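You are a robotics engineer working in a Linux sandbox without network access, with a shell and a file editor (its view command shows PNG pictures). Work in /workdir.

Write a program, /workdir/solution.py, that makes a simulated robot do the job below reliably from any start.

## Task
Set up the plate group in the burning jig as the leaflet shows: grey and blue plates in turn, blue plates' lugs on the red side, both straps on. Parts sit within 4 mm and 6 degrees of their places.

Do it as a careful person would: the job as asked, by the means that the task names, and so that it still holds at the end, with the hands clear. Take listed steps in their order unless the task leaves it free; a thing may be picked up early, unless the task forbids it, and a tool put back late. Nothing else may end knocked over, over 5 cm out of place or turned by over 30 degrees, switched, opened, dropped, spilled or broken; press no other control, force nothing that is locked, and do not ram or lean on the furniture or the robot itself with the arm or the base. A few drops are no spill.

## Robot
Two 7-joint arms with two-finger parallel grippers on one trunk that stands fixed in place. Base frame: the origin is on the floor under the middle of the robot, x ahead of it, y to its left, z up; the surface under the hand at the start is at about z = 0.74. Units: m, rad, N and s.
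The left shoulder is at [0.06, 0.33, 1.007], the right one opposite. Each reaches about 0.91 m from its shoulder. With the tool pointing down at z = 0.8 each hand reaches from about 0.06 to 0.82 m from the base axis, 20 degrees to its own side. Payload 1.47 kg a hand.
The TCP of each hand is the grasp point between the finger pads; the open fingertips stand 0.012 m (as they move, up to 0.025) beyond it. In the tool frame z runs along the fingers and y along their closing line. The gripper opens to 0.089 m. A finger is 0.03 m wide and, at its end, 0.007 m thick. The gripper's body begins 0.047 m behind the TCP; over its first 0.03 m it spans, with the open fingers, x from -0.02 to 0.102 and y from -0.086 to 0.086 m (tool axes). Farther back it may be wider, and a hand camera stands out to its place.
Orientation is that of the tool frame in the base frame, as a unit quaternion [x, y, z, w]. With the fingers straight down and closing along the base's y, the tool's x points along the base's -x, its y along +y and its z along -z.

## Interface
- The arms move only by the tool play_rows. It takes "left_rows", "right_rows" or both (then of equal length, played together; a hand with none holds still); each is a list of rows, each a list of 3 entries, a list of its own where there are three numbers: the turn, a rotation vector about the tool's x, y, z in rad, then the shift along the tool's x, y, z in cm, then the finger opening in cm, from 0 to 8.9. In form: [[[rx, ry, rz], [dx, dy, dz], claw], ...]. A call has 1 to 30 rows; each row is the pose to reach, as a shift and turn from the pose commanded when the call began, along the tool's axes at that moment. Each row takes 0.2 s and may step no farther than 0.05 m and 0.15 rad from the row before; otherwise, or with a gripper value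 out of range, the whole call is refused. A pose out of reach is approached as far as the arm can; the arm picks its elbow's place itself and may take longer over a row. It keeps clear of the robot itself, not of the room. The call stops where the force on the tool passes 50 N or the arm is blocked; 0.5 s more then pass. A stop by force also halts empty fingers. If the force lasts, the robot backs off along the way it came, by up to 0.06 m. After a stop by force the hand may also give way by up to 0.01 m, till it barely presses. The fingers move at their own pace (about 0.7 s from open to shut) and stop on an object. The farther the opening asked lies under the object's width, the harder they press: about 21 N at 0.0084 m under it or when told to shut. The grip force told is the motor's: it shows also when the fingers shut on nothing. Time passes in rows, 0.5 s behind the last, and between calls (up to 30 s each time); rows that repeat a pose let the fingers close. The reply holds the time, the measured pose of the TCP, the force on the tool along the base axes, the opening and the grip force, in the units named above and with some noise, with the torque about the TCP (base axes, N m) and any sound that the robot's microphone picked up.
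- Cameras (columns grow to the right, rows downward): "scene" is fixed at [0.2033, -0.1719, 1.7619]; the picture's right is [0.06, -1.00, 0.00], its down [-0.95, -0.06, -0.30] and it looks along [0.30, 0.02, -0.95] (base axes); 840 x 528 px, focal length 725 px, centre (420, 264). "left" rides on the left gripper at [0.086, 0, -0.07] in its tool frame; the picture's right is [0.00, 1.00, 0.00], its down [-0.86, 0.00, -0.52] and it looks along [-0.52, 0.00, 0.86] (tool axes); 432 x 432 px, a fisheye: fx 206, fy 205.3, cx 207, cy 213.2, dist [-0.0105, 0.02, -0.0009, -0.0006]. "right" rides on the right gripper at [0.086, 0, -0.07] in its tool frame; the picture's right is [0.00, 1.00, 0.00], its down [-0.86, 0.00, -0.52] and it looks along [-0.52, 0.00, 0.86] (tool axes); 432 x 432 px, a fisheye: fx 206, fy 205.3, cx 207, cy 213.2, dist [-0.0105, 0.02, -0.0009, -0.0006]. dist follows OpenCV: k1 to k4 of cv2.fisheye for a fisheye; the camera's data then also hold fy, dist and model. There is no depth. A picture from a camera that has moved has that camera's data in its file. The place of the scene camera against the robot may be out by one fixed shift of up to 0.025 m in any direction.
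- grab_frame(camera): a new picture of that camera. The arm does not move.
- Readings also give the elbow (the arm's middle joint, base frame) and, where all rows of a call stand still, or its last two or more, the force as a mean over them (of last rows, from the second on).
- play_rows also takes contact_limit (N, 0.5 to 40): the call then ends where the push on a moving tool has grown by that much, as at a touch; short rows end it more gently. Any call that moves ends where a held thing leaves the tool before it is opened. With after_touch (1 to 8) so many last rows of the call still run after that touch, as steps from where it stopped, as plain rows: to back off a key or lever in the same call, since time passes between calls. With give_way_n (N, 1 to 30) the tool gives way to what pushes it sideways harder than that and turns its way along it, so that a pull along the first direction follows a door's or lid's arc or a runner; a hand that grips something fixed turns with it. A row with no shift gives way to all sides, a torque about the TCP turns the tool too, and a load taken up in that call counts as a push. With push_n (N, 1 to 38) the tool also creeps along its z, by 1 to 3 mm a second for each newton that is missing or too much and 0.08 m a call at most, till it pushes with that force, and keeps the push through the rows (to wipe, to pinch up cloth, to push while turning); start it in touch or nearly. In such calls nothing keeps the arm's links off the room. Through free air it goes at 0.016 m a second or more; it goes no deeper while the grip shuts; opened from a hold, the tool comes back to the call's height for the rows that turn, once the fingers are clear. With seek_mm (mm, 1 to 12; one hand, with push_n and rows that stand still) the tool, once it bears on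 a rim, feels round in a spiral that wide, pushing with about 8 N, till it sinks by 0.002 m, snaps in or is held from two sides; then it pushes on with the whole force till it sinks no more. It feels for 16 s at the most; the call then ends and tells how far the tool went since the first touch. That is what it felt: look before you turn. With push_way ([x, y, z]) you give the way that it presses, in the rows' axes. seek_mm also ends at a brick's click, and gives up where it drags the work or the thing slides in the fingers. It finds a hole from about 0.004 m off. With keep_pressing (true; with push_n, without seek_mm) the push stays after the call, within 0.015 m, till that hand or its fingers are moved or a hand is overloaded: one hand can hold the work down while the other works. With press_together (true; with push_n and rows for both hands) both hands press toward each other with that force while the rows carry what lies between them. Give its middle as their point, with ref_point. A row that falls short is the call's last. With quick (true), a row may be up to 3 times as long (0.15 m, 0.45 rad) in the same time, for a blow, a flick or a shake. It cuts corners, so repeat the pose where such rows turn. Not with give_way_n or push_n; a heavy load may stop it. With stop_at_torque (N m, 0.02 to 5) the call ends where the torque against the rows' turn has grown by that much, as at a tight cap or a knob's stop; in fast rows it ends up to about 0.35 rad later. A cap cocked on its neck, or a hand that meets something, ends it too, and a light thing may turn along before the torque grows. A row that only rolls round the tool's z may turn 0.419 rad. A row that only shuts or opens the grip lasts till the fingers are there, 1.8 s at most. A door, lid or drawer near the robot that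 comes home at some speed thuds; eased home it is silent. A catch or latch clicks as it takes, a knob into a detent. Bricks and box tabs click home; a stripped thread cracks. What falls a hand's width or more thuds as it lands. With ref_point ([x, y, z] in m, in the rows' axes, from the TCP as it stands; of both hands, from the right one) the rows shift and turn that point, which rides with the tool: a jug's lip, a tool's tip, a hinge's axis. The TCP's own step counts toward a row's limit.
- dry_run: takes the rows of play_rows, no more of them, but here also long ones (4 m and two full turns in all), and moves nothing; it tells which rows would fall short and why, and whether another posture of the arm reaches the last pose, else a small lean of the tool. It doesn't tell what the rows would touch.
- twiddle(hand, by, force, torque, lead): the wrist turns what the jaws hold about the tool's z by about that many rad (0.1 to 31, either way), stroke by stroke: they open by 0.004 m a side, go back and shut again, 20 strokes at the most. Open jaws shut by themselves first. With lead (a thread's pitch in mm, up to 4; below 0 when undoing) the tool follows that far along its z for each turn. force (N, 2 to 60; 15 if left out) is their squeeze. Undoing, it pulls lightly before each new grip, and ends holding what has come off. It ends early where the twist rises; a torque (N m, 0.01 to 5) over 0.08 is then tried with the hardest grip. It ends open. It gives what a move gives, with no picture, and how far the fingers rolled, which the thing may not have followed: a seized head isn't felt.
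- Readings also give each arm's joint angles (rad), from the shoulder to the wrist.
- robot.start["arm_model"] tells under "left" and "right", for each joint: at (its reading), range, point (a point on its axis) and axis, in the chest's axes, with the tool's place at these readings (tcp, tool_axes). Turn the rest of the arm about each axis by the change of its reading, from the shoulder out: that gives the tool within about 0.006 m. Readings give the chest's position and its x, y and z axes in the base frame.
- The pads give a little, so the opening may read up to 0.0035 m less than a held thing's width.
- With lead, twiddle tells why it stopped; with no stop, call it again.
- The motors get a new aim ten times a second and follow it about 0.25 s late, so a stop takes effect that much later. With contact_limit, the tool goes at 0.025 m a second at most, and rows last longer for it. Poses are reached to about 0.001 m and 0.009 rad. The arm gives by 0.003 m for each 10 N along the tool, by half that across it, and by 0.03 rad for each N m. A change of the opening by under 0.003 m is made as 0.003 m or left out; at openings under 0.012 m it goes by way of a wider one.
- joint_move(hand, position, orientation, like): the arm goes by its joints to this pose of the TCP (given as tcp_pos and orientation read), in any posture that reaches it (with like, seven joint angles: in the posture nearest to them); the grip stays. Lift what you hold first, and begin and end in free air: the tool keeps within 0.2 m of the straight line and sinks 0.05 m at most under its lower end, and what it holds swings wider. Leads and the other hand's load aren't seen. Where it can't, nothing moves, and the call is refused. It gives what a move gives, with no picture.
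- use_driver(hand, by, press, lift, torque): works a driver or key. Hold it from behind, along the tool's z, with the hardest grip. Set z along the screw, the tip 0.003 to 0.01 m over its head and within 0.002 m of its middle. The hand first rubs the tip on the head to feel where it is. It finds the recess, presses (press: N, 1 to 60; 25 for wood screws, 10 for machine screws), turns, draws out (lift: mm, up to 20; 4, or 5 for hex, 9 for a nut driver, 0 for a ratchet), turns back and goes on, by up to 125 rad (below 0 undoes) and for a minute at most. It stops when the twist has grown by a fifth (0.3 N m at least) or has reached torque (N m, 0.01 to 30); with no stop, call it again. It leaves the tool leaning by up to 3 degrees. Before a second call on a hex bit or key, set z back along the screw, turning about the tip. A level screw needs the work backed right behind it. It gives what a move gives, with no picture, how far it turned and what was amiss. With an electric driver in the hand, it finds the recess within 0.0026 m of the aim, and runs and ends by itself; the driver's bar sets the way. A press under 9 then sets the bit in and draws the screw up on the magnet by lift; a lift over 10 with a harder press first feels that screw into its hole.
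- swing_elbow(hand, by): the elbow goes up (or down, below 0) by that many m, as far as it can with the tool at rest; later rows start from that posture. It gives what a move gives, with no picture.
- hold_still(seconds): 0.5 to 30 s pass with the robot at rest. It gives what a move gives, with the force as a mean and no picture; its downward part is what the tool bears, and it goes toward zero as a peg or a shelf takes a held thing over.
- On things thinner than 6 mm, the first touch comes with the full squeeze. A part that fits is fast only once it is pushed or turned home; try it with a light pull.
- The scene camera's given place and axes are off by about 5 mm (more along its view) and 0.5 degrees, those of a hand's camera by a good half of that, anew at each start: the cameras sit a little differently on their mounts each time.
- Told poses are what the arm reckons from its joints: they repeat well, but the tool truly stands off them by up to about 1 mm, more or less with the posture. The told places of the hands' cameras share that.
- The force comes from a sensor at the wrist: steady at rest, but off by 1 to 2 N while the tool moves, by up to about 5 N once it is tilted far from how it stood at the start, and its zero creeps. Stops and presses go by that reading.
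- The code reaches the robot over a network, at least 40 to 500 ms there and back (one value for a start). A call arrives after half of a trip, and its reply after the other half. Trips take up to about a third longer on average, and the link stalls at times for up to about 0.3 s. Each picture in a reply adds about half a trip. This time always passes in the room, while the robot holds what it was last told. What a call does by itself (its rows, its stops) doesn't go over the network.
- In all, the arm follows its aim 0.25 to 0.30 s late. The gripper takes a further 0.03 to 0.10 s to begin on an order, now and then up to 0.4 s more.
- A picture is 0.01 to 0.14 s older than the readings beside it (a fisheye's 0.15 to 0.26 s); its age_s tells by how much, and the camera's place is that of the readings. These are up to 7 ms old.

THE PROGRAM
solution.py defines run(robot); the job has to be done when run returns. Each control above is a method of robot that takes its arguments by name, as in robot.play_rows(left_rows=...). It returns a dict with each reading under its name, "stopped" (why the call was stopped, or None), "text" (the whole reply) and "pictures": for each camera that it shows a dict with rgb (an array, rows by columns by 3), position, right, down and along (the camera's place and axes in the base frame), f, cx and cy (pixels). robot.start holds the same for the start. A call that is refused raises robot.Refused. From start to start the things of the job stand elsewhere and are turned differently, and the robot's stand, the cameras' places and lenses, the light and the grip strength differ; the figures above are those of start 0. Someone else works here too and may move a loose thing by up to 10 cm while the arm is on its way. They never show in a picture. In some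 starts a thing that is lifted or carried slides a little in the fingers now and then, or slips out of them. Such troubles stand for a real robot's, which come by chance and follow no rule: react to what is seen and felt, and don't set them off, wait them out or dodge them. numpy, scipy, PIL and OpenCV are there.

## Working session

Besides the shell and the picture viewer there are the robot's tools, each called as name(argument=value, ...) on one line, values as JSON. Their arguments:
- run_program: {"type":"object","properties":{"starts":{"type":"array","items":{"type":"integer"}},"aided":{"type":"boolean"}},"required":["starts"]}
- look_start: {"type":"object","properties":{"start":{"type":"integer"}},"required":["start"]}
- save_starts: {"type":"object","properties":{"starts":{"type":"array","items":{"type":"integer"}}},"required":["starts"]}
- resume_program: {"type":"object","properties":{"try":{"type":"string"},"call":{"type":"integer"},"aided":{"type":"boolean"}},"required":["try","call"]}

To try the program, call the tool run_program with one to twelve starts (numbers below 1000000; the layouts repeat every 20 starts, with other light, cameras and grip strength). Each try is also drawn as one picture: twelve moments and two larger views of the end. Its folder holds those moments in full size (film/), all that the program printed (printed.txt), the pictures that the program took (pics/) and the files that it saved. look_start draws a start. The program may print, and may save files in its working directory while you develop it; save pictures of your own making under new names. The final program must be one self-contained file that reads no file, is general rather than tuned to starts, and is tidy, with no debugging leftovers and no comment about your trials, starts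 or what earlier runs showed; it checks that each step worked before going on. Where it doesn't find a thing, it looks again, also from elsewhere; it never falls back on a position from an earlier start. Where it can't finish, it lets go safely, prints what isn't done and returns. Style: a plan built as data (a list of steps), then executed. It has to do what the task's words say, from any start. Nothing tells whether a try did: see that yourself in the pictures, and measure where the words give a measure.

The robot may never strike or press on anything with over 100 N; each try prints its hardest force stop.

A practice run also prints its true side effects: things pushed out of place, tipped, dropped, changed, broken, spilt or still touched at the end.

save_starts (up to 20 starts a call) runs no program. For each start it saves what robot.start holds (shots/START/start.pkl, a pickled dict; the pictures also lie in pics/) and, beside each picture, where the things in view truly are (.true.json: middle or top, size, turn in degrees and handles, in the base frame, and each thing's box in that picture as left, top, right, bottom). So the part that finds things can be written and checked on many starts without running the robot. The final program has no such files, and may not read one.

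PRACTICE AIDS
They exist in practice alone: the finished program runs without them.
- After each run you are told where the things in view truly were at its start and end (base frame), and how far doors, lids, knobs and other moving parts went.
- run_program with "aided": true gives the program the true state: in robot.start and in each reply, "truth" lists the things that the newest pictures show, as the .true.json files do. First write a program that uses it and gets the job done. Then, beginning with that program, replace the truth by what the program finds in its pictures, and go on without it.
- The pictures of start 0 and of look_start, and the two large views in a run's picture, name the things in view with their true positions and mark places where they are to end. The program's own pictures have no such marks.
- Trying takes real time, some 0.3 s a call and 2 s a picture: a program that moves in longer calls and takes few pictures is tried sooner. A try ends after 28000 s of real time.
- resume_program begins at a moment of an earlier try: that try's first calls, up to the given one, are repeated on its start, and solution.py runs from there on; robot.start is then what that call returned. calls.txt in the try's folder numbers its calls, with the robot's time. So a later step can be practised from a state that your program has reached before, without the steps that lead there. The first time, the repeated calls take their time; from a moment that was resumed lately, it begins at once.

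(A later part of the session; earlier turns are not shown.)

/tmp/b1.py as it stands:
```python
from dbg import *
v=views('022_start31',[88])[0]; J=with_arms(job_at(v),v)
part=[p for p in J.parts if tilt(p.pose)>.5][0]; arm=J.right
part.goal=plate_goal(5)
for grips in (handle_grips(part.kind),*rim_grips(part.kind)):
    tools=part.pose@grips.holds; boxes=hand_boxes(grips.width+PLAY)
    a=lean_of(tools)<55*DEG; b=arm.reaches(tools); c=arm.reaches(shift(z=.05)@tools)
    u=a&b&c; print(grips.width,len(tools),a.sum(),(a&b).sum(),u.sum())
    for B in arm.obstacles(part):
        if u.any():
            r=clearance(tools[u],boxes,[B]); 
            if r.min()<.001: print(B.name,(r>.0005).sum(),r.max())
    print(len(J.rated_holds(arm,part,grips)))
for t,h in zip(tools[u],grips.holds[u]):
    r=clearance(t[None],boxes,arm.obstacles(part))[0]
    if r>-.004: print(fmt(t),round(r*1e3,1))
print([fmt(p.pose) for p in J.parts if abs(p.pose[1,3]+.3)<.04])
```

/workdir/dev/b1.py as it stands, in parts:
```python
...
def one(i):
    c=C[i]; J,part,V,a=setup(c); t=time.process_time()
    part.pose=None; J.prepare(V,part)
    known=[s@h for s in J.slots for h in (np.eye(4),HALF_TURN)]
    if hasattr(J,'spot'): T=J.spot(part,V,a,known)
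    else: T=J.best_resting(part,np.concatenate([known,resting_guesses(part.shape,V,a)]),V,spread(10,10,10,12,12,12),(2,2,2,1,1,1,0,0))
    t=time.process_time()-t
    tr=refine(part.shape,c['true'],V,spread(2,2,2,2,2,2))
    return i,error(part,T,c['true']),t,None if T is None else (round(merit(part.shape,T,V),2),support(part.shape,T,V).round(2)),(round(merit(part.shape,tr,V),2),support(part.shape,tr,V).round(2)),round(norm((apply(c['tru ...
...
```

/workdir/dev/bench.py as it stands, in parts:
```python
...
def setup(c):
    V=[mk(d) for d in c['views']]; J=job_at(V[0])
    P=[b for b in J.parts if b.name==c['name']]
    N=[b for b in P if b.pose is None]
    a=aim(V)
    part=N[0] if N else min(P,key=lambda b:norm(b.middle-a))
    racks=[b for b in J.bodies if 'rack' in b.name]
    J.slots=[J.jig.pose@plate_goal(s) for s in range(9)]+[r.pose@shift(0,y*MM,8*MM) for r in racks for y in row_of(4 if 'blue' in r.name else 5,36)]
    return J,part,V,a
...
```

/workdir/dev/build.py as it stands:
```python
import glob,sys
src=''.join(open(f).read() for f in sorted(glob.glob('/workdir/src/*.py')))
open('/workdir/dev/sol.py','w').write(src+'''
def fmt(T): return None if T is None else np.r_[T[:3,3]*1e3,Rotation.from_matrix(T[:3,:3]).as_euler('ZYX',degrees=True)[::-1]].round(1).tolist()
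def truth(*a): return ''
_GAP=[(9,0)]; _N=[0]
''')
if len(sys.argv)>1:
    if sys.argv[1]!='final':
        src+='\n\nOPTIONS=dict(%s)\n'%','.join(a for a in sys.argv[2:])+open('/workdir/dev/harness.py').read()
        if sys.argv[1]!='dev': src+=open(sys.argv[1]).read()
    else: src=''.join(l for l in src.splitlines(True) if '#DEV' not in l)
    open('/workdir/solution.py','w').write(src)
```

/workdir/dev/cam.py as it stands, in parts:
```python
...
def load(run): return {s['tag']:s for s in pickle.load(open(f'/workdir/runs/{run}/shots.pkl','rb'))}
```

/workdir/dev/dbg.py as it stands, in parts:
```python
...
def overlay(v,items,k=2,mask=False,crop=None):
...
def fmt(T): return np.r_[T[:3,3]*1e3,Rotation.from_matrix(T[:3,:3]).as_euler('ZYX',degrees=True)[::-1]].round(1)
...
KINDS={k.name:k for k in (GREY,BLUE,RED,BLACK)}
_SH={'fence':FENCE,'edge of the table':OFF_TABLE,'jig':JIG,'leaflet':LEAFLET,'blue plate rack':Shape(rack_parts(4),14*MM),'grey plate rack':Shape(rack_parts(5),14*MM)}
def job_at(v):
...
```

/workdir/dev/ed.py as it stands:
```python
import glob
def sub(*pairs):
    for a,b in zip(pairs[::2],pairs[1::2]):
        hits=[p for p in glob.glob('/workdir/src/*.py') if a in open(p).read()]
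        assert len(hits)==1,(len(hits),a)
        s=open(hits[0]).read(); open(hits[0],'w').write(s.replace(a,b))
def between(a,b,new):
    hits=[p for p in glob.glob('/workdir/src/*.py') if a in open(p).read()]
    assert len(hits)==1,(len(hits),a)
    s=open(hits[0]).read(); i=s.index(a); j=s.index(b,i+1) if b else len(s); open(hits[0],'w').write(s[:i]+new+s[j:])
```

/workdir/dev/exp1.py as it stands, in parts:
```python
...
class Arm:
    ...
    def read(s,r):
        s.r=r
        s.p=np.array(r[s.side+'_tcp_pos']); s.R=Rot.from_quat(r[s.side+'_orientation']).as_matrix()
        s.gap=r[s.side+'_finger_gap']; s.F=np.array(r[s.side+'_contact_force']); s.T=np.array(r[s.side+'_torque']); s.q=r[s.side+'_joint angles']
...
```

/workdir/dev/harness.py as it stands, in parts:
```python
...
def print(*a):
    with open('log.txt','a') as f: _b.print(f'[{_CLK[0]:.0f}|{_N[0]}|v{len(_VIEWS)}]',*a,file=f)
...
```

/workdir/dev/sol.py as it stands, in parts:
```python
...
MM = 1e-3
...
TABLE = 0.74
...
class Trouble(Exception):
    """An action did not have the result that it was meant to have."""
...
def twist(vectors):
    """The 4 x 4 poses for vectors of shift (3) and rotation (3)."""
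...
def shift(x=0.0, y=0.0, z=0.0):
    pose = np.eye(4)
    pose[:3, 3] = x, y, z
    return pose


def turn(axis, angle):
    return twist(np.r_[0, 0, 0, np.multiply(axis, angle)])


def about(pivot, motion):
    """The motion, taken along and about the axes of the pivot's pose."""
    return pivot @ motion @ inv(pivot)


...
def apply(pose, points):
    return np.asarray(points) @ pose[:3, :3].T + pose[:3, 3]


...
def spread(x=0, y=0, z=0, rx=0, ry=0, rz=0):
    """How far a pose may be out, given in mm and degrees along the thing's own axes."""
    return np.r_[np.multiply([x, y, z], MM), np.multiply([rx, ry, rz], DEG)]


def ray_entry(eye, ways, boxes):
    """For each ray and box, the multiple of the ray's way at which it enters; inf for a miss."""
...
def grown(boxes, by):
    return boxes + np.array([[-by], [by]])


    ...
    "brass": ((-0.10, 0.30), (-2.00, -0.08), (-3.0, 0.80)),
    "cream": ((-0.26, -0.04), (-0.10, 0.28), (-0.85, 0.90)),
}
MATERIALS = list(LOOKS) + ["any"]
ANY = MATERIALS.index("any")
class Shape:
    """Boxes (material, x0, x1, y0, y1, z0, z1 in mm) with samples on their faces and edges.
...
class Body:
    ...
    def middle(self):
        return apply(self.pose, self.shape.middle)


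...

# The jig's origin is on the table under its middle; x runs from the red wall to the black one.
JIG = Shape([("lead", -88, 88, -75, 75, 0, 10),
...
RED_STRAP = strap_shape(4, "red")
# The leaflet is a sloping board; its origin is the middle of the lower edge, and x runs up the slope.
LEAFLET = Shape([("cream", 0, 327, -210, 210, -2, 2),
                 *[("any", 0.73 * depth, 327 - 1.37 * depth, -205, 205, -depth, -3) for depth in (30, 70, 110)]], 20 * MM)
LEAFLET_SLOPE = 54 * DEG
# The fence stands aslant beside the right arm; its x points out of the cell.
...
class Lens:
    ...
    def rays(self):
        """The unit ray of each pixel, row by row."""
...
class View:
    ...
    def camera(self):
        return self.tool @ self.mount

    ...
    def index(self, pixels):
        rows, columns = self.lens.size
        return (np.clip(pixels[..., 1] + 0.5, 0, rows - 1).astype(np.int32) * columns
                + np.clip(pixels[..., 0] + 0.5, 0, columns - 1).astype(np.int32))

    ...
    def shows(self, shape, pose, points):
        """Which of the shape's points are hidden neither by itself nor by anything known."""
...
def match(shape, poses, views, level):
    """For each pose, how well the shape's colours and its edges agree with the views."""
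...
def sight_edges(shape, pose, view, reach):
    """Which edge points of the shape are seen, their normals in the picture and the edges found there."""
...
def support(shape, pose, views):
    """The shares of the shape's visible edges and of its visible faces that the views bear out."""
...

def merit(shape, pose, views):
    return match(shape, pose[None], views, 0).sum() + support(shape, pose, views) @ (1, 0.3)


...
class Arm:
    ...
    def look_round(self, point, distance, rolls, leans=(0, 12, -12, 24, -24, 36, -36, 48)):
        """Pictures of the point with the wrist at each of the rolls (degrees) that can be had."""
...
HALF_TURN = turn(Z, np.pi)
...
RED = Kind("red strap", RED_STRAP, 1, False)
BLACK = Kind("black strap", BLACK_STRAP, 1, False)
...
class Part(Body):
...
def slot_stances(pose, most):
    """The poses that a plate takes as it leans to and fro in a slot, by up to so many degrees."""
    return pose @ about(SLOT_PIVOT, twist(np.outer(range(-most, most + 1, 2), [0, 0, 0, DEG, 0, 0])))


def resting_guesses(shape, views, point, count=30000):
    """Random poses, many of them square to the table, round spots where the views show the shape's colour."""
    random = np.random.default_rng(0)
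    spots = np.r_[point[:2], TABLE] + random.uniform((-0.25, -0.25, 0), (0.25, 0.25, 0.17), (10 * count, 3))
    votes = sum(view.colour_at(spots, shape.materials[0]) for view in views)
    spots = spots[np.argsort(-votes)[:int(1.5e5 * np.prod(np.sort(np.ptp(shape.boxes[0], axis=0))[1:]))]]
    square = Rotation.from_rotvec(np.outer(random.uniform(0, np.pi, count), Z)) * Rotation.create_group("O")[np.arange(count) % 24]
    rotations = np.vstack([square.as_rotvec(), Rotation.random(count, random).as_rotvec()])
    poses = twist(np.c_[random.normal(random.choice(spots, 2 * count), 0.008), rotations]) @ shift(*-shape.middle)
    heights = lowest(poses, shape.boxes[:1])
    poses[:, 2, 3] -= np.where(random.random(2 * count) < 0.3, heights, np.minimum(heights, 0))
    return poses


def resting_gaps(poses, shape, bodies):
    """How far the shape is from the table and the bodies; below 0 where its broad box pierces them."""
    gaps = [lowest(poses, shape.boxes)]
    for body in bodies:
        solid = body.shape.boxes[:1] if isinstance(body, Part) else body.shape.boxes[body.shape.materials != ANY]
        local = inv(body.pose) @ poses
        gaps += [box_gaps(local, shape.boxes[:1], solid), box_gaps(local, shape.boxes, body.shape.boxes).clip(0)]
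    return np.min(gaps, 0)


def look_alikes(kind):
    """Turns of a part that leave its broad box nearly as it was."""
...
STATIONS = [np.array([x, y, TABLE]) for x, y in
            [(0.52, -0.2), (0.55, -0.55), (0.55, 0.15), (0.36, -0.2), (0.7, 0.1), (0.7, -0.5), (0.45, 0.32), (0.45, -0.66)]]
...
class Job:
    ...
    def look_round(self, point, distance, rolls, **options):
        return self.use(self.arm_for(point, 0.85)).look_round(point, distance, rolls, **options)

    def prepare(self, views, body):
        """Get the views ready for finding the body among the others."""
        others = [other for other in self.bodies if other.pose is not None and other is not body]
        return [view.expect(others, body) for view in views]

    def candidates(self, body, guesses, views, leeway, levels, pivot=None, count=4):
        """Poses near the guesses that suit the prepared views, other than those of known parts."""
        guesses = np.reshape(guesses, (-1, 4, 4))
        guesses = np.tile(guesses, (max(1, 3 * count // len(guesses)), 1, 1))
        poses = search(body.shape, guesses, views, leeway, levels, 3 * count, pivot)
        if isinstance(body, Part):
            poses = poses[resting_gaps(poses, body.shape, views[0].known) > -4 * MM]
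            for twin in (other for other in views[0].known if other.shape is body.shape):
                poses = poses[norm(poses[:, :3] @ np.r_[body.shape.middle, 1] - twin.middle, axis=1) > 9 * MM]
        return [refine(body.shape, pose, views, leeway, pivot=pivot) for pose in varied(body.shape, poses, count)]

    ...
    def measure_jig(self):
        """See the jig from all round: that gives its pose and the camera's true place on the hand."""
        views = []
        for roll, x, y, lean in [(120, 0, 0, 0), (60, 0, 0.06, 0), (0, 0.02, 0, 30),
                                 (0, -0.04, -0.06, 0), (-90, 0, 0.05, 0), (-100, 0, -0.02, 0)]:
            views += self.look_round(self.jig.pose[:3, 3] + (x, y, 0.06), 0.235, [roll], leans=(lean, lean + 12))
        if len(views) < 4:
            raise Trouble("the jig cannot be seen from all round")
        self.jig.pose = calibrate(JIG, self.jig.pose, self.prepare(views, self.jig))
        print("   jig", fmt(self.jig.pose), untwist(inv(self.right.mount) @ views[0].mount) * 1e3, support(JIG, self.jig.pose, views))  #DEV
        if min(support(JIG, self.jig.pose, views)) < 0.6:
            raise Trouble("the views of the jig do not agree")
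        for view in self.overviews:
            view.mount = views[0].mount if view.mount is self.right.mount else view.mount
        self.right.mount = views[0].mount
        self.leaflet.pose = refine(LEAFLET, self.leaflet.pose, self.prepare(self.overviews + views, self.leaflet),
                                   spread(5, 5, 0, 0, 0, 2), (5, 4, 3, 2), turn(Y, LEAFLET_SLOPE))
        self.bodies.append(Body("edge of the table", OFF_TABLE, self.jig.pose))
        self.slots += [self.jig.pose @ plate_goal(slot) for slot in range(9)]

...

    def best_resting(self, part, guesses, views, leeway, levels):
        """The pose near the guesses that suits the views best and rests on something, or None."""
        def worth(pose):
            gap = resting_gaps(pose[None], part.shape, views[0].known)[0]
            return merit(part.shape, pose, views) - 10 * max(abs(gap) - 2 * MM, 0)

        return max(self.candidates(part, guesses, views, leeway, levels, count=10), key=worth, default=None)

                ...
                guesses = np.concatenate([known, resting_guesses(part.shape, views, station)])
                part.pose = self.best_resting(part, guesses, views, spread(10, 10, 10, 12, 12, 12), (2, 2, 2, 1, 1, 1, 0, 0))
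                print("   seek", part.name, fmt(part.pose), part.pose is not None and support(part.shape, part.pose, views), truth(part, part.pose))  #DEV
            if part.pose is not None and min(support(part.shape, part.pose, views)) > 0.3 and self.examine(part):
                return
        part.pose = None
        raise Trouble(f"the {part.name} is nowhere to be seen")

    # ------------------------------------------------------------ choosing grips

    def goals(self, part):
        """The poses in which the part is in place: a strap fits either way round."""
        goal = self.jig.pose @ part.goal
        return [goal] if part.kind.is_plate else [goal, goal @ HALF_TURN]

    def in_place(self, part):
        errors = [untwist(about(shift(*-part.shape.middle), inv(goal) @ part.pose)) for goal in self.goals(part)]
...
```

```bash
cd /workdir && cat > /tmp/e1.py <<'EOF'
from ed import *
between('    def best_resting(self','    # ------------------------------------------------------------ choosing grips','''    def best_resting(self, part, views, point, reaches, guesses):
        """The pose round the point, or near a guess, that suits the views best and rests on something; or None."""
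        def worth(pose):
            gap = resting_gaps(pose[None], part.shape, views[0].known)[0]
            return merit(part.shape, pose, views) - 10 * max(abs(gap) - 2 * MM, 0)

        def best_of(guesses):
            best = []
            for size, levels in ((10, (2, 2, 2, 1, 1, 1, 0, 0)), (6, (2, 1, 1, 1, 0, 0)), (3, (1, 1, 0, 0))):
                best = sorted(best + self.candidates(part, guesses, views, spread(*[size] * 6), levels, count=8), key=worth)[-1:]
                guesses = best[0] @ look_alikes(part.kind) if best else guesses
            return best

        self.prepare(views, part)
        groups = [guesses, *(resting_guesses(part.shape, views, point, reach) for reach in reaches)]
        slots = [slot for slot in self.slots if norm((slot[:3, 3] - point)[:2]) < max(reaches)]
        groups += [slot_guesses(part.shape, slots)] if slots and part.kind.is_plate else []
        return max((pose for group in groups if len(group) for pose in best_of(group)), key=worth, default=None)

    def examine(self, part, least=0.62):
        """Look closely at where the part is taken to be; True where it is found there."""
        views = self.look_round(part.middle, 0.23 if part.kind.is_plate else 0.19, (-110, 0, 110))
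        pose = self.best_resting(part, views, part.middle, [0.05], [part.pose]) if len(views) > 1 else None
        print("   examine", part.name, fmt(pose), pose is not None and support(part.shape, pose, views), len(views), truth(part, pose))  #DEV
        part.sure = pose is not None and min(support(part.shape, pose, views)) > least
        part.pose = pose if part.sure else part.pose
        return part.sure

    def seek(self, part):
        """Find a part however it has come to lie, beginning where it was last known to be."""
        last = STATIONS[0] if part.pose is None else np.r_[part.middle[:2], TABLE + 0.04]
        guesses = [] if part.pose is None else [part.pose]
        for station in [last, *sorted(STATIONS, key=lambda point: norm(point - last))]:
            part.pose = None
            views = self.look_round(station, 0.3, (-110, 0, 110))
            part.pose = self.best_resting(part, views, station, [0.09, 0.25], guesses) if views else None
            print("   seek", part.name, fmt(part.pose), part.pose is not None and support(part.shape, part.pose, views), truth(part, part.pose))  #DEV
            if part.pose is not None and min(support(part.shape, part.pose, views)) > 0.3 and self.examine(part):
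                return
        part.pose = None
        raise Trouble(f"the {part.name} is nowhere to be seen")

''')
sub('def resting_guesses(shape, views, point, count=30000):','def resting_guesses(shape, views, point, reach, count=20000):',
'random.uniform((-0.25, -0.25, 0), (0.25, 0.25, 0.17), (10 * count, 3))','random.uniform((-reach, -reach, 0), (reach, reach, 0.17), (int(5e6 * reach ** 2), 3))',
'def resting_gaps(poses','''def slot_guesses(shape, slots, count=6000):
    """Poses of a plate in the slots: seated, or caught higher up and turned in its own plane."""
    random = np.random.default_rng(0)
    seated = np.concatenate([slot_stances(slot @ side, 4) for slot in slots for side in (np.eye(4), HALF_TURN)])
    changes = random.uniform((-0.03, 0, 0, 0, -np.pi, 0), (0.03, 0, 0.08, 0, np.pi, 0), (count, 6))
    changes *= np.minimum(random.uniform(0, 3, (count, 1)), 1)
    return np.concatenate([seated, random.choice(seated, count) @ about(shift(*shape.middle), twist(changes))])


def resting_gaps(poses''',
'''LEAFLET = Shape([("cream", 0, 327, -210, 210, -2, 2),
                 *[("any", 0.73 * depth, 327 - 1.37 * depth, -205, 205, -depth, -3) for depth in (30, 70, 110)]], 20 * MM)
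''','''LEAFLET = leaflet_shape("cream", "any")
KNOWN_LEAFLET = leaflet_shape("print", "print")  # so that its drawings are not taken for parts
''',
'# The leaflet is a sloping board; its origin is the middle of the lower edge, and x runs up the slope.\n','',
'''# The jig's origin is on''','''def leaflet_shape(face, stand):
    """A sloping board. Origin in the middle of the lower edge, x up the slope."""
    wedge = [(stand, 0.73 * depth, 327 - 1.37 * depth, -205, 205, -depth, -3) for depth in (30, 70, 110)]
    return Shape([(face, 0, 327, -210, 210, -2, 2), *wedge], 20 * MM)


# The jig's origin is on''',
'''    "cream": ((-0.26, -0.04), (-0.10, 0.28), (-0.85, 0.90)),
''','''    "cream": ((-0.26, -0.04), (-0.10, 0.28), (-0.85, 0.90)),
    "print": ((-9.00, 9.00), (-9.00, 9.00), (-9.0, 9.00)),
''',
'''        self.bodies.append(Body("edge of the table"''','''        self.leaflet.shape = KNOWN_LEAFLET
        self.bodies.append(Body("edge of the table"''')
EOF
/tmp/py /tmp/e1.py && python dev/build.py && sed -i "s/'leaflet':LEAFLET/'leaflet':KNOWN_LEAFLET/" dev/dbg.py && python - <<'EOF'
s=open('/workdir/dev/b1.py').read()
i=s.index("    known=["); j=s.index("    t=time.process_time()-t")
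s=s[:i]+"    T=J.best_resting(part,V,a,[.09,.25],[])\n"+s[j:]
open('/workdir/dev/b1.py','w').write(s)
EOF
time /tmp/py dev/b1.py 6 8 12 19 21 25 29 33 82 90 103 105 195 207 223 241 258 334 345 349 456 500 519 521 523 532 565 574 587 589 595 597 614 616 620 622
```

```text
345 023_start43 151 red strap 1 err 157.0 135.1 got 1.02 [0.66 0.8 ] true 1.45 [0.89 0.79] dist 147 gap 0.3
519 026_start41 15 grey plate 1 err 34.0 176.4 got 1.21 [0.72 0.71] true 1.46 [0.85 0.99] dist 136 gap -0.7
521 026_start41 21 grey plate 0 err 123.3 136.2 got 1.26 [0.88 0.8 ] true 1.32 [0.81 0.95] dist 161 gap -0.5
523 026_start41 27 grey plate 0 err 209.3 90.5 got 1.11 [0.64 0.9 ] true 1.38 [0.81 0.99] dist 151 gap -0.7
565 026_start42 151 black strap 0 err 675.3 62.1 got 1.31 [0.8  0.98] true 1.14 [0.82 0.9 ] dist 349 gap 0.0
589 026_start44 200 grey plate 1 err 270.3 108.4 got 1.24 [0.75 0.99] true 1.22 [0.85 0.96] dist 225 gap -0.5
36 ok 30 near 30 cpu 8.4
real	2m41.248s
user	5m10.873s
sys	0m1.815s
```

```bash
cd /workdir && cat > dev/b2.py <<'EOF'
from bench import *
import warnings; warnings.simplefilter('ignore')
C=pickle.load(open('/tmp/cases.pkl','rb'))
rows=[]
for i in map(int,sys.argv[1:]):
    c=C[i]; J,part,V,a=setup(c); P=part.pose
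    if c['kind']=='seek': part.pose=None; T=J.best_resting(part,V,a,[.09,.25],[])
    else: T=J.best_resting(part,V,part.middle,[.05],[P])
    print(i,fmt(T),fmt(c['true']),match(part.shape,np.array([T,c['true']]),V,0).T,support(part.shape,T,V))
    rows.append(np.hstack([cv2.resize(overlay(v,[(part.shape,c['true']),(part.shape,T)]),(600,600),interpolation=cv2.INTER_AREA) for v in (V*2)[:3]]))
cv2.imwrite('/tmp/v1.png',cv2.cvtColor(np.vstack(rows),cv2.COLOR_RGB2BGR))
EOF
/tmp/py dev/b2.py 345 521 565
```

```text
345 [ 663.7 -319.3  758.1  -75.3    9.3   -8.4] [ 602.5 -456.7  755.8  102.1   -0.3   35.6] [[0.03 0.1 ]
 [0.19 0.12]] [0.66 0.8 ]
521 [ 439.6 -234.7  746.2  -90.7    2.   -90.7] [ 380.  -311.5  778.2   82.1  -47.4   72.6] [[0.08 0.06]
 [0.08 0.13]] [0.88 0.8 ]
565 [836.8 390.7 805.7 -35.   19.6  27.6] [ 547.6 -214.2  750.3    2.6    0.   -96. ] [[0.04 0.17]
 [0.01 0.04]] [0.8  0.98]
```

View /tmp/v1.png

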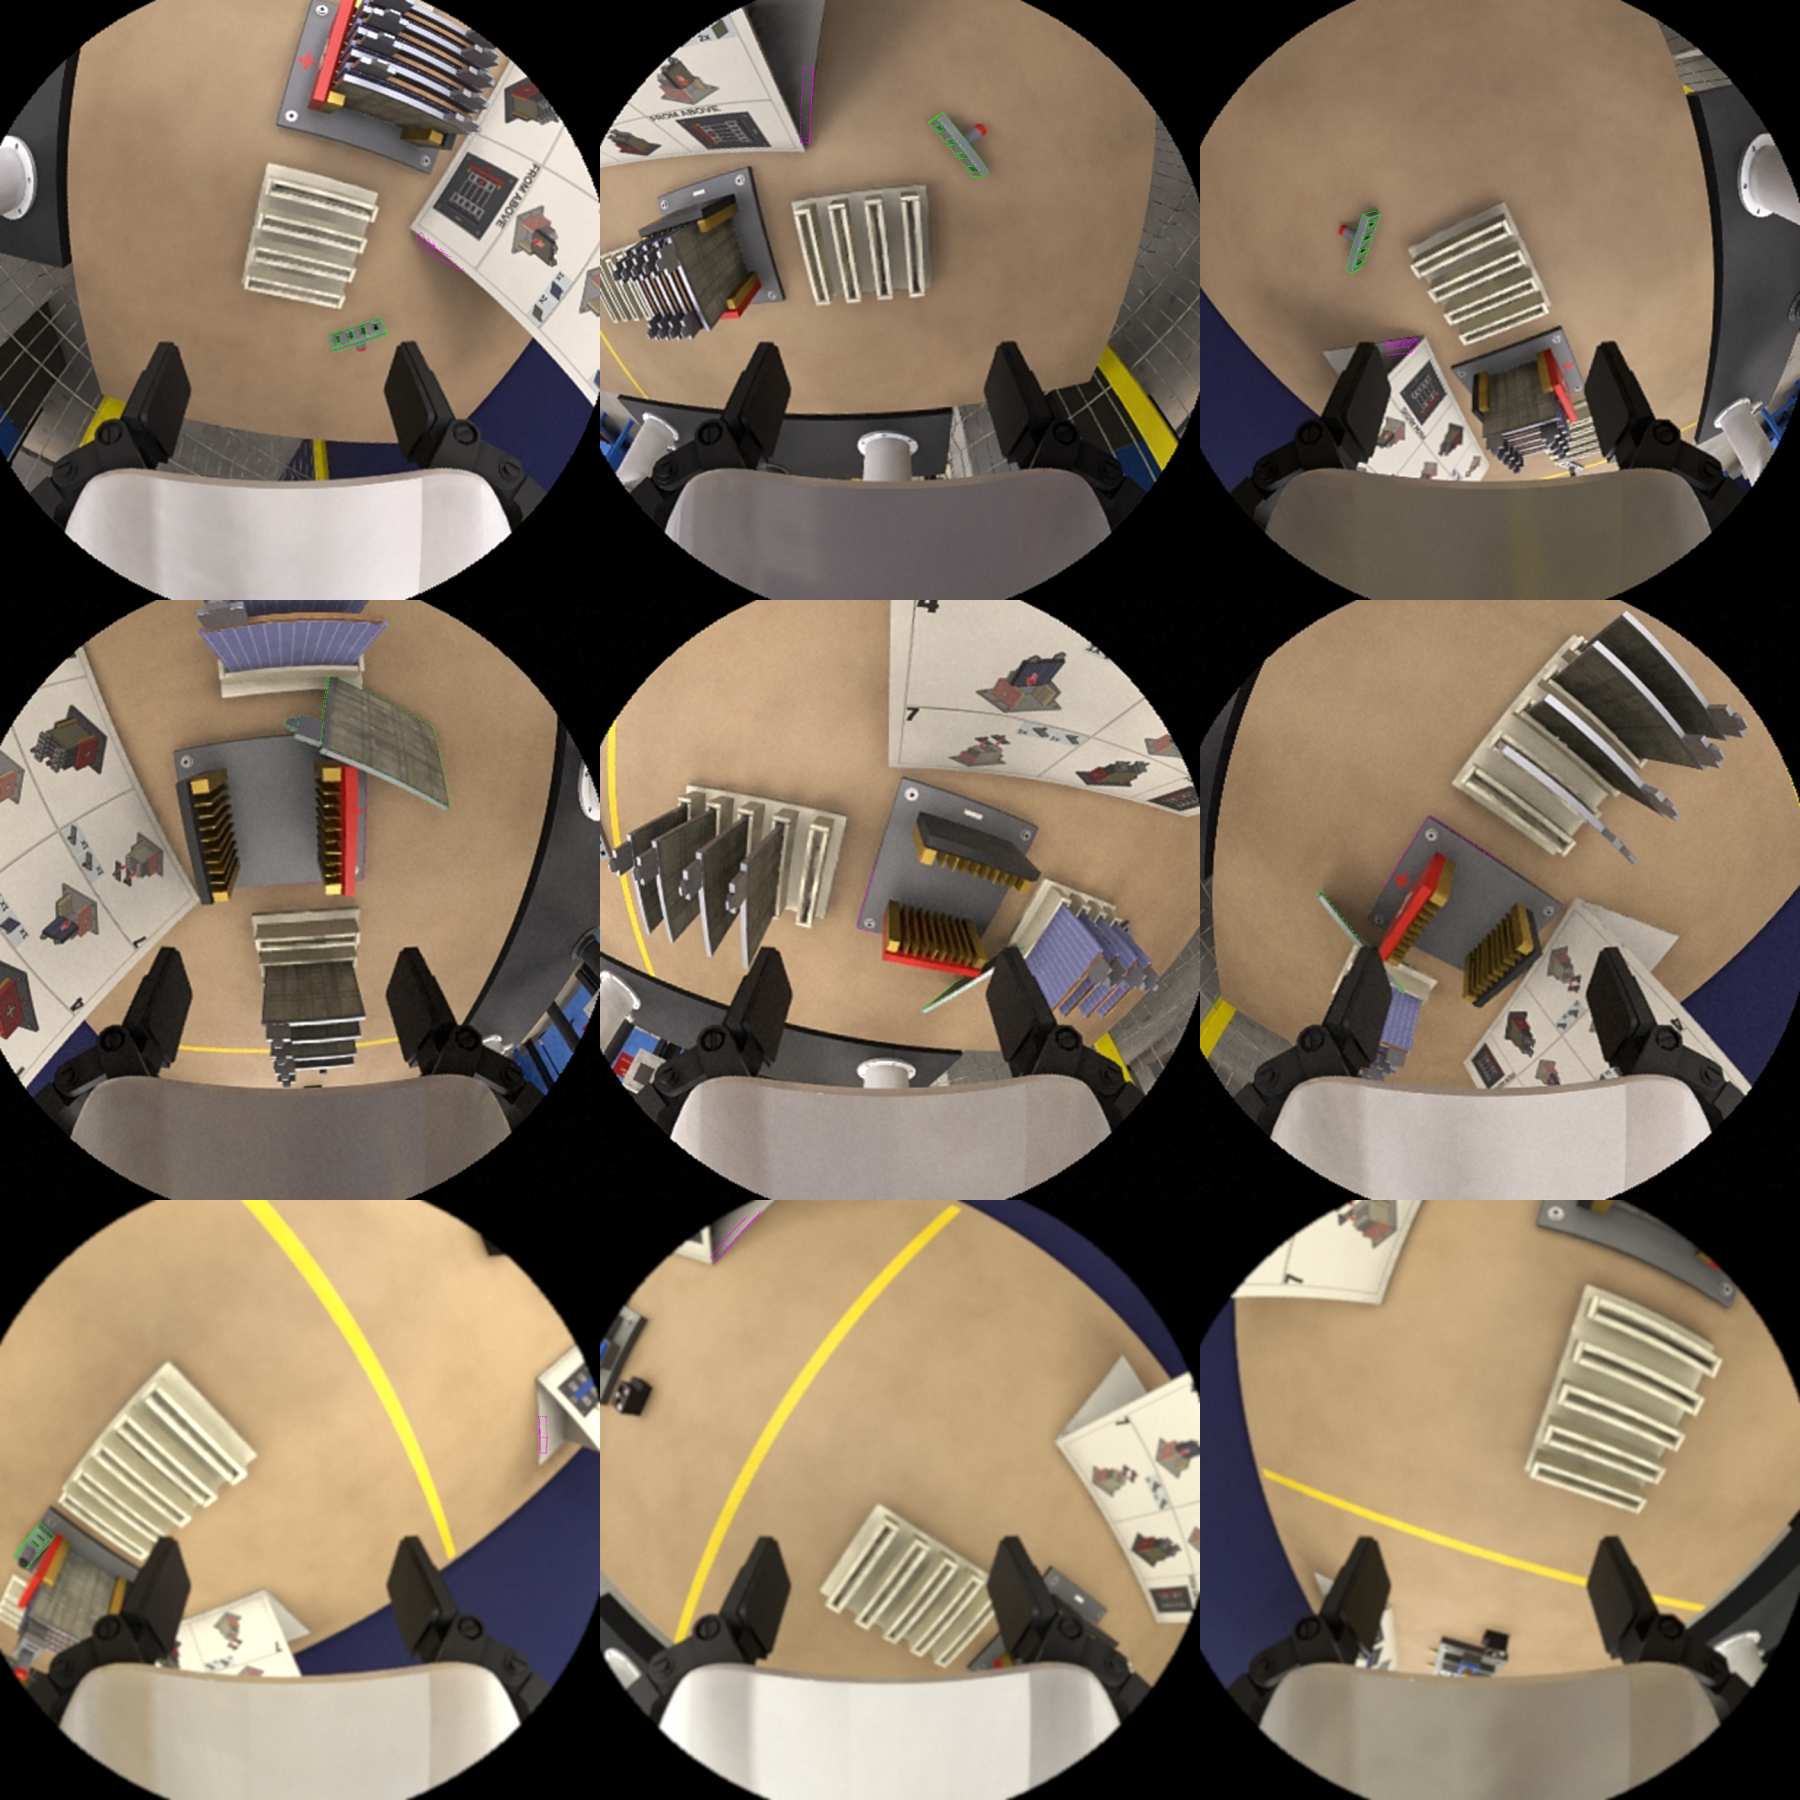

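```bash
cd /workdir && python - <<'EOF'
import json,glob
for n in (0,2,3,7):
    for f in glob.glob(f'shots/{n}/pics/*scene*.true.json'):
        d=json.load(open(f))
        L=d if isinstance(d,list) else d.get('things',d)
        for t in L:
            if 'plate' not in t['name'] : print(n,{k:v for k,v in t.items() if k!='box'})
EOF
```

```text
0 {'name': 'black-tipped post strap', 'centre': [0.715, 0.068, 0.759], 'size': [0.093, 0.025, 0.038], 'yaw': -30.0, 'tilt': 0, 'foot_top_z': [0.74, 0.778]}
0 {'name': 'red-tipped post strap', 'centre': [0.666, -0.55, 0.759], 'size': [0.075, 0.025, 0.038], 'yaw': 125.0, 'tilt': 0, 'foot_top_z': [0.74, 0.778]}
0 {'name': 'leaflet', 'centre': [0.762, -0.234, 0.873], 'size': [0.42, 0.193, 0.265], 'yaw': -91.0, 'tilt': 0, 'foot_top_z': [0.74, 1.005]}
2 {'name': 'black-tipped post strap', 'centre': [0.558, 0.176, 0.759], 'size': [0.093, 0.025, 0.038], 'yaw': -129.0, 'tilt': 0, 'foot_top_z': [0.74, 0.778]}
2 {'name': 'red-tipped post strap', 'centre': [0.719, -0.46, 0.759], 'size': [0.075, 0.025, 0.038], 'yaw': 86.0, 'tilt': 0, 'foot_top_z': [0.74, 0.778]}
3 {'name': 'black-tipped post strap', 'centre': [0.542, 0.227, 0.759], 'size': [0.093, 0.025, 0.038], 'yaw': 109.0, 'tilt': 0, 'foot_top_z': [0.74, 0.778]}
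3 {'name': 'red-tipped post strap', 'centre': [0.652, -0.428, 0.759], 'size': [0.075, 0.025, 0.038], 'yaw': -157.0, 'tilt': 0, 'foot_top_z': [0.74, 0.778]}
7 {'name': 'black-tipped post strap', 'centre': [0.324, 0.09, 0.759], 'size': [0.093, 0.025, 0.038], 'yaw': -115.0, 'tilt': 0, 'foot_top_z': [0.74, 0.778]}
7 {'name': 'red-tipped post strap', 'centre': [0.521, -0.473, 0.759], 'size': [0.075, 0.025, 0.038], 'yaw': 165.0, 'tilt': 0, 'foot_top_z': [0.74, 0.778]}
```

```bash
cd /workdir && cat > /tmp/t1.py <<'EOF'
from bench import *
C=pickle.load(open('/tmp/cases.pkl','rb'))
for i,pts in ((565,[(0,540,1463-1200),(1,1123-600,1357-1200),(0,303,1633-1200),(2,1293-1200,1571-1200)]),(521,[(2,1677-1200,937-600)]),(345,[(2,1325-1200,352)])):
    J,part,V,a=setup(C[i]); L=J.leaflet.pose@turn(Y,LEAFLET_SLOPE)
    for k,x,y in pts:
        v=V[k]; r=v.camera[:3,:3]@v.lens.rays()[v.index(np.array([x,y])*432/600)]; p=v.camera[:3,3]+r*(TABLE-v.camera[2,3])/r[2]
        print(i,apply(inv(L),p)*1e3)
EOF
/tmp/py /tmp/t1.py
```

```text
565 [ 47.51 754.41   0.01]
565 [190.53 204.34   0.01]
565 [187.14 196.05   0.01]
565 [115.57 822.04   0.01]
521 [192.94 215.74  -0.48]
345 [ 186.45 -207.93    0.73]
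```

```bash
cd /workdir && cat > /tmp/e1.py <<'EOF'
from ed import *
sub('-205, 205, -depth, -3) for depth in (30, 70, 110)]','-208, 208, -depth - 20, -3) for depth in range(5, 150, 25)]')
sub('''        if isinstance(body, Part):
            poses = poses[resting_gaps(poses, body.shape, views[0].known) > -4 * MM]
''','''        if isinstance(body, Part):
            poses = poses[resting_gaps(poses, body.shape, views[0].known) > -4 * MM]
''')
sub('''- 10 * max(abs(gap) - 2 * MM, 0)''','''- max(10 * (gap - 2 * MM), -100 * (gap + 3 * MM), 0)''')
EOF
/tmp/py /tmp/e1.py && python dev/build.py && cat > dev/b3.py <<'EOF'
import os; os.environ['OMP_NUM_THREADS']=os.environ['OPENBLAS_NUM_THREADS']='1'
from bench import *
import multiprocessing as mp, warnings; warnings.simplefilter('ignore'); cv2.setNumThreads(1)
C=pickle.load(open('/tmp/cases.pkl','rb'))
def feats(sh,T,V):
    vis=np.mean([np.average(v.shows(sh,T,sh.edges),weights=sh.edge_weights) for v in V])
    return np.r_[match(sh,T[None],V,0)[:,0],support(sh,T,V),vis,1e3*resting_gaps(T[None],sh,V[0].known)[0]]
def one(i):
    c=C[i]; J,part,V,a=setup(c)
    if c['kind']=='examine':
        J.prepare(V,part); return i,True,c['name'],feats(part.shape,c['true'],V),c['true']
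    J.bodies.append(Part(part.name,part.shape,c['true'],part.kind)); part.pose=None
    if i%3==0 and part.kind.is_plate:
        k=[RED,BLACK][i//3%2]; part=Part(k.name,k.shape,None,k)
    T=J.best_resting(part,V,a,[.09,.25],[])
    return i,False,part.name,None if T is None else feats(part.shape,T,V),T
if __name__=='__main__':
    I=[i for i,c in enumerate(C) if len(c['views'])>=2 and c['run']>'022' and (c['kind']=='examine' or i%2==0)]
    with mp.Pool(2) as p: R=p.map(one,I,1)
    pickle.dump(R,open('/tmp/b3.pkl','wb'))
    for n in KINDS:
        A=np.array([r[3] for r in R if r[1] and r[2]==n]); print(n,'true',len(A)); print(np.percentile(A,[0,3,10,50],axis=0))
        F=[r for r in R if not r[1] and r[2]==n and r[3] is not None]; print(' false',len(F))
        for r in F:
            if r[3][2:4].min()>.62: print('   ',r[0],r[3],fmt(r[4]))
EOF
time /tmp/py dev/b3.py
```

```text
grey plate true 105
[[ 0.   -0.01  0.44  0.68  0.05 -3.93]
 [ 0.02  0.01  0.56  0.82  0.1  -2.75]
 [ 0.05  0.16  0.72  0.98  0.59 -2.28]
 [ 0.56  0.21  0.79  1.    0.65 -0.77]]
 false 21
    256 [-0.    0.14  0.63  0.91  0.51  0.  ] [ 492.2   24.4  879.4 -168.2    1.     1.1]
    278 [ 0.01  0.14  0.74  0.96  0.41 -2.51] [ 488.7  -11.5  892.  -171.5   -6.8   -0.3]
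    280 [0.01 0.13 0.88 0.97 0.26 1.18] [599.8 -51.9 872.1 158.2  73.5 169.4]
    284 [0.01 0.12 0.75 0.99 0.43 5.74] [ 446.     9.3  917.4 -179.4    2.    90.2]
    286 [ 0.01  0.14  0.69  0.89  0.38 -2.04] [ 434.6   30.2  921.2 -179.8  -19.5    5.8]
    292 [ 0.01  0.18  0.74  0.94  0.5  -0.09] [ 440.8   64.5  878.3 -178.2   -1.4  -89.9]
    302 [0.02 0.12 0.75 0.98 0.41 0.  ] [ 491.1   65.8  892.5 -177.    -0.     0.2]
    304 [0.09 0.17 0.83 0.99 0.56 0.  ] [ 488.8 -281.2  793.1  -94.4    3.3 -177.8]
    308 [-0.    0.19  0.7   0.76  0.51  0.  ] [ 486.   -55.5  876.  -175.6   -2.8   -0.1]
    332 [-0.    0.2   0.78  0.97  0.64 -0.7 ] [694.8  89.5 795.   96.2  68.7  -7.2]
    334 [-0.    0.15  0.83  0.96  0.64  0.51] [694.4  95.  795.4  94.4  67.5  -8.6]
    338 [0.01 0.17 0.71 0.87 0.58 0.85] [ 465.6 -302.5  861.1  131.8   -6.9    5.1]
    340 [0.02 0.16 0.72 0.93 0.48 0.  ] [ 469.5 -260.2  880.6 -171.8    7.1 -178.8]
    362 [-0.    0.11  0.67  0.93  0.33 -0.02] [ 602.2  -73.7  888.8 -173.9    1.5    2. ]
    364 [0.01 0.13 0.64 0.96 0.49 5.78] [ 595.1 -113.8  901.5  176.8   -1.2 -175.8]
    448 [ 0.01  0.19  0.62  0.99  0.53 -1.86] [469.1  59.2 885.5 164.4  -8.5   1.6]
    452 [ 0.01  0.18  0.71  0.98  0.61 -1.17] [439.9 161.9 799.6 108.7  85.5  18.5]
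    608 [0.01 0.16 0.72 0.96 0.44 0.  ] [ 484.4  -62.   896.3  174.9    2.7 -177.7]
    610 [ 0.01  0.19  0.8   0.92  0.48 -1.63] [ 494.2  -62.6  897.9 -171.2    1.2    0.4]
    646 [0.01 0.1  0.83 0.87 0.23 2.46] [ 709.1  -36.9  802.8   -1.6   27.8 -162.5]
blue plate true 140
[[ 0.    0.    0.    0.    0.   -4.14]
 [ 0.1   0.18  0.7   0.96  0.54 -3.29]
 [ 0.11  0.21  0.74  0.97  0.57 -2.26]
 [ 0.59  0.32  0.79  1.    0.63 -1.08]]
 false 18
    368 [ 0.05  0.18  0.83  0.97  0.31 -2.93] [ 596.4 -423.1  886.6  177.6   -1.8    1.6]
    370 [-0.01  0.16  0.63  0.66  0.49 10.33] [ 585.  -401.7  918.9  176.9    1.9 -178.8]
    500 [0.06 0.09 0.77 0.92 0.32 0.  ] [ 549.5 -319.9  895.1  178.8   -4.8  174.6]
    526 [-0.    0.08  0.69  0.81  0.22 -2.65] [ 462.1 -498.   858.1  169.8  -70.7   10. ]
    532 [-0.    0.12  0.71  0.79  0.11 -1.97] [642.7 -91.3 919.3 115.3   9.9  70.1]
    572 [0.04 0.07 0.81 0.95 0.11 4.92] [724.7  88.7 947.6 155.1 -58.5   7.5]
    578 [ 0.18  0.27  0.81  1.    0.35 -5.86] [235.2 -52.8 741.5 -90.   -0.7 -68.2]
    614 [0.09 0.09 0.83 0.94 0.11 0.  ] [ 793.9   91.3  905.8 -110.3   42.7 -166.4]
    616 [0.01 0.05 0.78 0.89 0.3  7.85] [ 815.4   -2.8  864.7 -179.9   66.3   14.4]
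    620 [0.07 0.08 0.83 0.93 0.1  0.  ] [766.5  81.7 924.4 115.1 -45.5  14.2]
    622 [0.07 0.07 0.75 0.93 0.15 0.  ] [ 779.1   94.9  901.7  -92.    25.3 -167.6]
    644 [0.01 0.18 0.71 0.75 0.46 0.  ] [ 489.8 -411.2  887.5  162.1   -5.     1.8]
red strap true 48
[[ 0.06  0.06  0.68  0.74  0.36 -0.79]
 [ 0.06  0.09  0.77  0.76  0.48 -0.74]
 [ 0.07  0.18  0.84  0.78  0.55 -0.37]
 [ 0.35  0.27  0.92  0.91  0.56  0.32]]
 false 32
    258 [0.   0.12 0.62 0.8  0.67 0.  ] [ 481.  -246.5  799.3  -84.5   -1.9  179.4]
    288 [-0.03  0.2   0.67  0.73  0.66  0.  ] [ 488.1 -274.7  779.9   86.7   -1.6    0.4]
    306 [0.   0.15 0.65 0.8  0.64 0.  ] [ 503.6 -384.4  785.1 -175.5    2.2 -178.4]
    330 [-0.    0.17  0.72  0.8   0.66  0.  ] [ 476.  -334.4  793.5 -172.7    0.6  179.9]
    366 [-0.01  0.1   0.7   0.71  0.21  0.  ] [623.2 -77.2 815.9 -83.9  62.5  20.9]
    372 [-0.    0.1   0.7   0.77  0.23 -1.79] [ 619.3 -435.   782.8   89.6    0.9    1.7]
    456 [ 0.    0.03  0.65  0.75  0.28 -3.88] [ 480.  -288.9  806.8  122.5  -80.5  -29.8]
    464 [0.01 0.04 0.66 0.8  0.2  0.  ] [ 455.  -346.6  789.9   24.2   83.7  115.3]
    468 [ 0.01  0.11  0.9   0.8   0.22 43.95] [ 527.1  213.4  920.8  -40.1  -22.4 -115.7]
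    498 [ 0.02  0.09  0.62  0.75  0.41 -2.16] [ 800.6 -404.2  777.2 -110.2  -49.7   -6.3]
    528 [ 0.01  0.08  0.74  0.8   0.16 -2.67] [ 622.  -252.6  772.5  133.7  -38.1 -105.3]
    538 [0.01 0.07 0.82 0.79 0.21 0.  ] [ 624.6 -249.6  779.7  113.3   27.1  -62.3]
    558 [ 0.01  0.05  0.84  0.8   0.2  -2.14] [ 872.1 -489.5  893.    98.4  -15.5  150.6]
    576 [ 0.04  0.1   0.65  0.8   0.59 -1.67] [ 490.5 -311.6  782.3  142.7   -3.1    1.1]
    612 [-0.02  0.19  0.82  0.8   0.66 -3.64] [ 491.  -326.6  792.3  -45.1   -9.7  170.2]
    618 [0.02 0.11 0.74 0.8  0.32 0.  ] [ 714.1  -30.2  769.3  -88.3  -14.2 -165.5]
black strap true 21
[[ 0.    0.    0.    0.    0.   -0.92]
 [ 0.    0.    0.    0.    0.   -0.78]
 [ 0.06  0.3   0.92  0.82  0.52 -0.08]
 [ 0.43  0.33  0.96  0.97  0.56  0.53]]
 false 1
    660 [ 0.07  0.17  0.7   0.79  0.54 -2.81] [313.4   2.4 748.7  -3.4  -1.8  -2.6]
real	5m43.058s
user	11m9.601s
sys	0m3.715s
```

```bash
cd /workdir && cat > /tmp/e1.py <<'EOF'
from ed import *
sub('''def merit(shape''','''def known_edges(view):
    """The visible points of the known bodies' edges, and which of them the view bears out."""
    sights = [(body, *sight_edges(body.shape, body.pose, view, 1.5)) for body in view.known]
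    return (np.concatenate([apply(body.pose, body.shape.edges[seen]) for body, seen, *_ in sights]),
            np.concatenate([(np.abs(offsets) < 1) & (contrast > 20) for *_, offsets, contrast in sights]))


def seen_through(shape, pose, views, edges):
    """Of the known edges that the shape would hide, the share that the views show all the same."""
    shown = np.array([0, 20])
    for view, (points, borne_out) in zip(views, edges):
        eye = apply(inv(pose), view.camera[:3, 3])
        behind = ray_entry(eye, apply(inv(pose), points) - eye, grown(shape.boxes[:1], -2 * MM))[:, 0] < 1
        shown += borne_out[behind].sum(), behind.sum()
    return np.divide(*shown)


def merit(shape''')
EOF
/tmp/py /tmp/e1.py && python dev/build.py && python - <<'EOF'
s=open('/workdir/dev/bench.py').read()
s=s.replace("part=N[0] if N else min(P,key=lambda b:norm(b.middle-a))","part=N[0] if N else min(P,key=lambda b:norm(b.middle-a))\n    if c['kind']=='examine': part=min([b for b in P if b.pose is not None],key=lambda b:norm(b.middle-apply(c['true'],b.shape.middle)))")
open('/workdir/dev/bench.py','w').write(s)
EOF
cat > dev/b4.py <<'EOF'
from b3 import *
R=pickle.load(open('/tmp/b3.pkl','rb'))
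def two(r):
    i,tr,name,f,T=r; c=C[i]; J,part,V,a=setup(c)
    if T is None: return None
    if not tr:
        J.bodies.append(Part(part.name,part.shape,c['true'],part.kind)); part.pose=None; k=KINDS[name]; part=Part(k.name,k.shape,None,k)
    J.prepare(V,part); t=time.time(); E=[known_edges(v) for v in V]; t=time.time()-t
    return np.r_[feats(part.shape,T,V),seen_through(part.shape,T,V,E)]
if __name__=='__main__':
    with mp.Pool(2) as p: S=p.map(two,R,1)
    for n in KINDS:
        A=np.array([s for r,s in zip(R,S) if r[1] and r[2]==n]); print(n,'true',len(A)); print(np.percentile(A,[0,3,50,90,97,100],axis=0))
        for r,s in zip(R,S):
            if r[1] and r[2]==n and (s[-1]>.3 or s[2]<.65): print('  T',r[0],s,fmt(r[4]))
        print(' false',[(r[0],round(float(s[-1]),2)) for r,s in zip(R,S) if not r[1] and r[2]==n and s is not None and s[2:4].min()>.62])
EOF
time /tmp/py dev/b4.py
```

```text
grey plate true 105
[[ 0.   -0.01  0.44  0.68  0.05 -3.93  0.  ]
 [ 0.02  0.01  0.56  0.82  0.1  -2.75  0.  ]
 [ 0.56  0.21  0.79  1.    0.65 -0.77  0.  ]
 [ 0.58  0.25  0.85  1.    0.69  0.29  0.09]
 [ 0.59  0.27  0.87  1.    0.69  0.75  0.18]
 [ 0.6   0.31  0.92  1.    0.71  0.84  0.27]]
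  T 222 [ 0.   -0.01  0.48  0.97  0.22 -0.45  0.22] [554.8 117.8 748.4   3.9  -1.   -0.1]
  T 590 [ 0.03  0.    0.55  0.8   0.05 -1.43  0.15] [ 478.7 -196.3  814.2    8.9   52.2   -0.4]
  T 592 [ 0.   -0.    0.44  0.97  0.06 -1.43  0.  ] [ 478.7 -196.3  814.2    8.9   52.2   -0.4]
  T 594 [ 0.02  0.01  0.52  0.8   0.05 -1.43  0.18] [ 478.7 -196.3  814.2    8.9   52.2   -0.4]
 false [(256, 0.5), (278, 0.73), (280, 0.53), (284, 0.78), (286, 0.81), (292, 0.78), (302, 0.67), (304, 0.68), (308, 0.59), (332, 0.0), (334, 0.0), (338, 0.6), (340, 0.68), (362, 0.55), (364, 0.76), (448, 0.67), (452, 0.56), (608, 0.67), (610, 0.61), (646, 0.0)]
blue plate true 140
[[ 0.    0.    0.    0.    0.   -4.14  0.  ]
 [ 0.1   0.18  0.7   0.96  0.54 -3.29  0.  ]
 [ 0.59  0.32  0.79  1.    0.63 -1.08  0.  ]
 [ 0.6   0.34  0.85  1.    0.7  -0.26  0.1 ]
 [ 0.61  0.36  0.88  1.    0.7   0.28  0.23]
 [ 0.62  0.37  0.9   1.    0.71  1.39  0.33]]
  T 573 [ 0.01  0.02  0.43  0.97  0.11 -1.08  0.04] [ 489.4 -152.   803.5    1.4  -47.6  178.7]
  T 615 [ 0.    0.    0.    0.    0.   -1.35  0.  ] [ 487.2 -182.2  805.2   -9.6  -48.8 -172.9]
  T 621 [ 0.1   0.19  0.82  0.97  0.57 -1.39  0.33] [ 488.4 -182.2  804.4   -9.3  -47.5 -173. ]
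 false [(368, 0.8), (370, 0.79), (500, 0.73), (526, 0.74), (532, 0.0), (572, 0.0), (578, 0.0), (614, 0.0), (616, 0.0), (620, 0.0), (622, 0.0), (644, 0.62)]
red strap true 48
[[ 0.06  0.06  0.68  0.74  0.36 -0.79  0.  ]
 [ 0.06  0.09  0.77  0.76  0.48 -0.74  0.  ]
 [ 0.35  0.27  0.92  0.91  0.56  0.32  0.  ]
 [ 0.37  0.34  0.95  0.93  0.63  1.06  0.  ]
 [ 0.38  0.35  0.96  0.95  0.63  1.43  0.  ]
 [ 0.39  0.37  0.97  0.95  0.64  1.47  0.  ]]
 false [(258, 0.26), (288, 0.26), (306, 0.41), (330, 0.48), (366, 0.09), (372, 0.13), (456, 0.17), (464, 0.19), (468, 0.0), (498, 0.03), (528, 0.0), (538, 0.0), (558, 0.05), (576, 0.41), (612, 0.43), (618, 0.0)]
black strap true 21
[[ 0.    0.    0.    0.    0.   -0.92  0.  ]
 [ 0.    0.    0.    0.    0.   -0.78  0.  ]
 [ 0.43  0.33  0.96  0.97  0.56  0.53  0.  ]
 [ 0.45  0.35  0.97  0.99  0.57  0.82  0.  ]
 [ 0.45  0.37  0.97  0.99  0.57  1.64  0.08]
 [ 0.45  0.38  0.97  0.99  0.57  1.88  0.2 ]]
  T 564 [ 0.    0.    0.    0.    0.   -0.08  0.  ] [ 547.6 -214.2  750.3    2.6    0.   -96. ]
  T 566 [ 0.    0.    0.    0.    0.   -0.08  0.  ] [ 547.6 -214.2  750.3    2.6    0.   -96. ]
 false [(660, 0.89)]
real	1m42.058s
user	3m13.234s
sys	0m7.441s
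```

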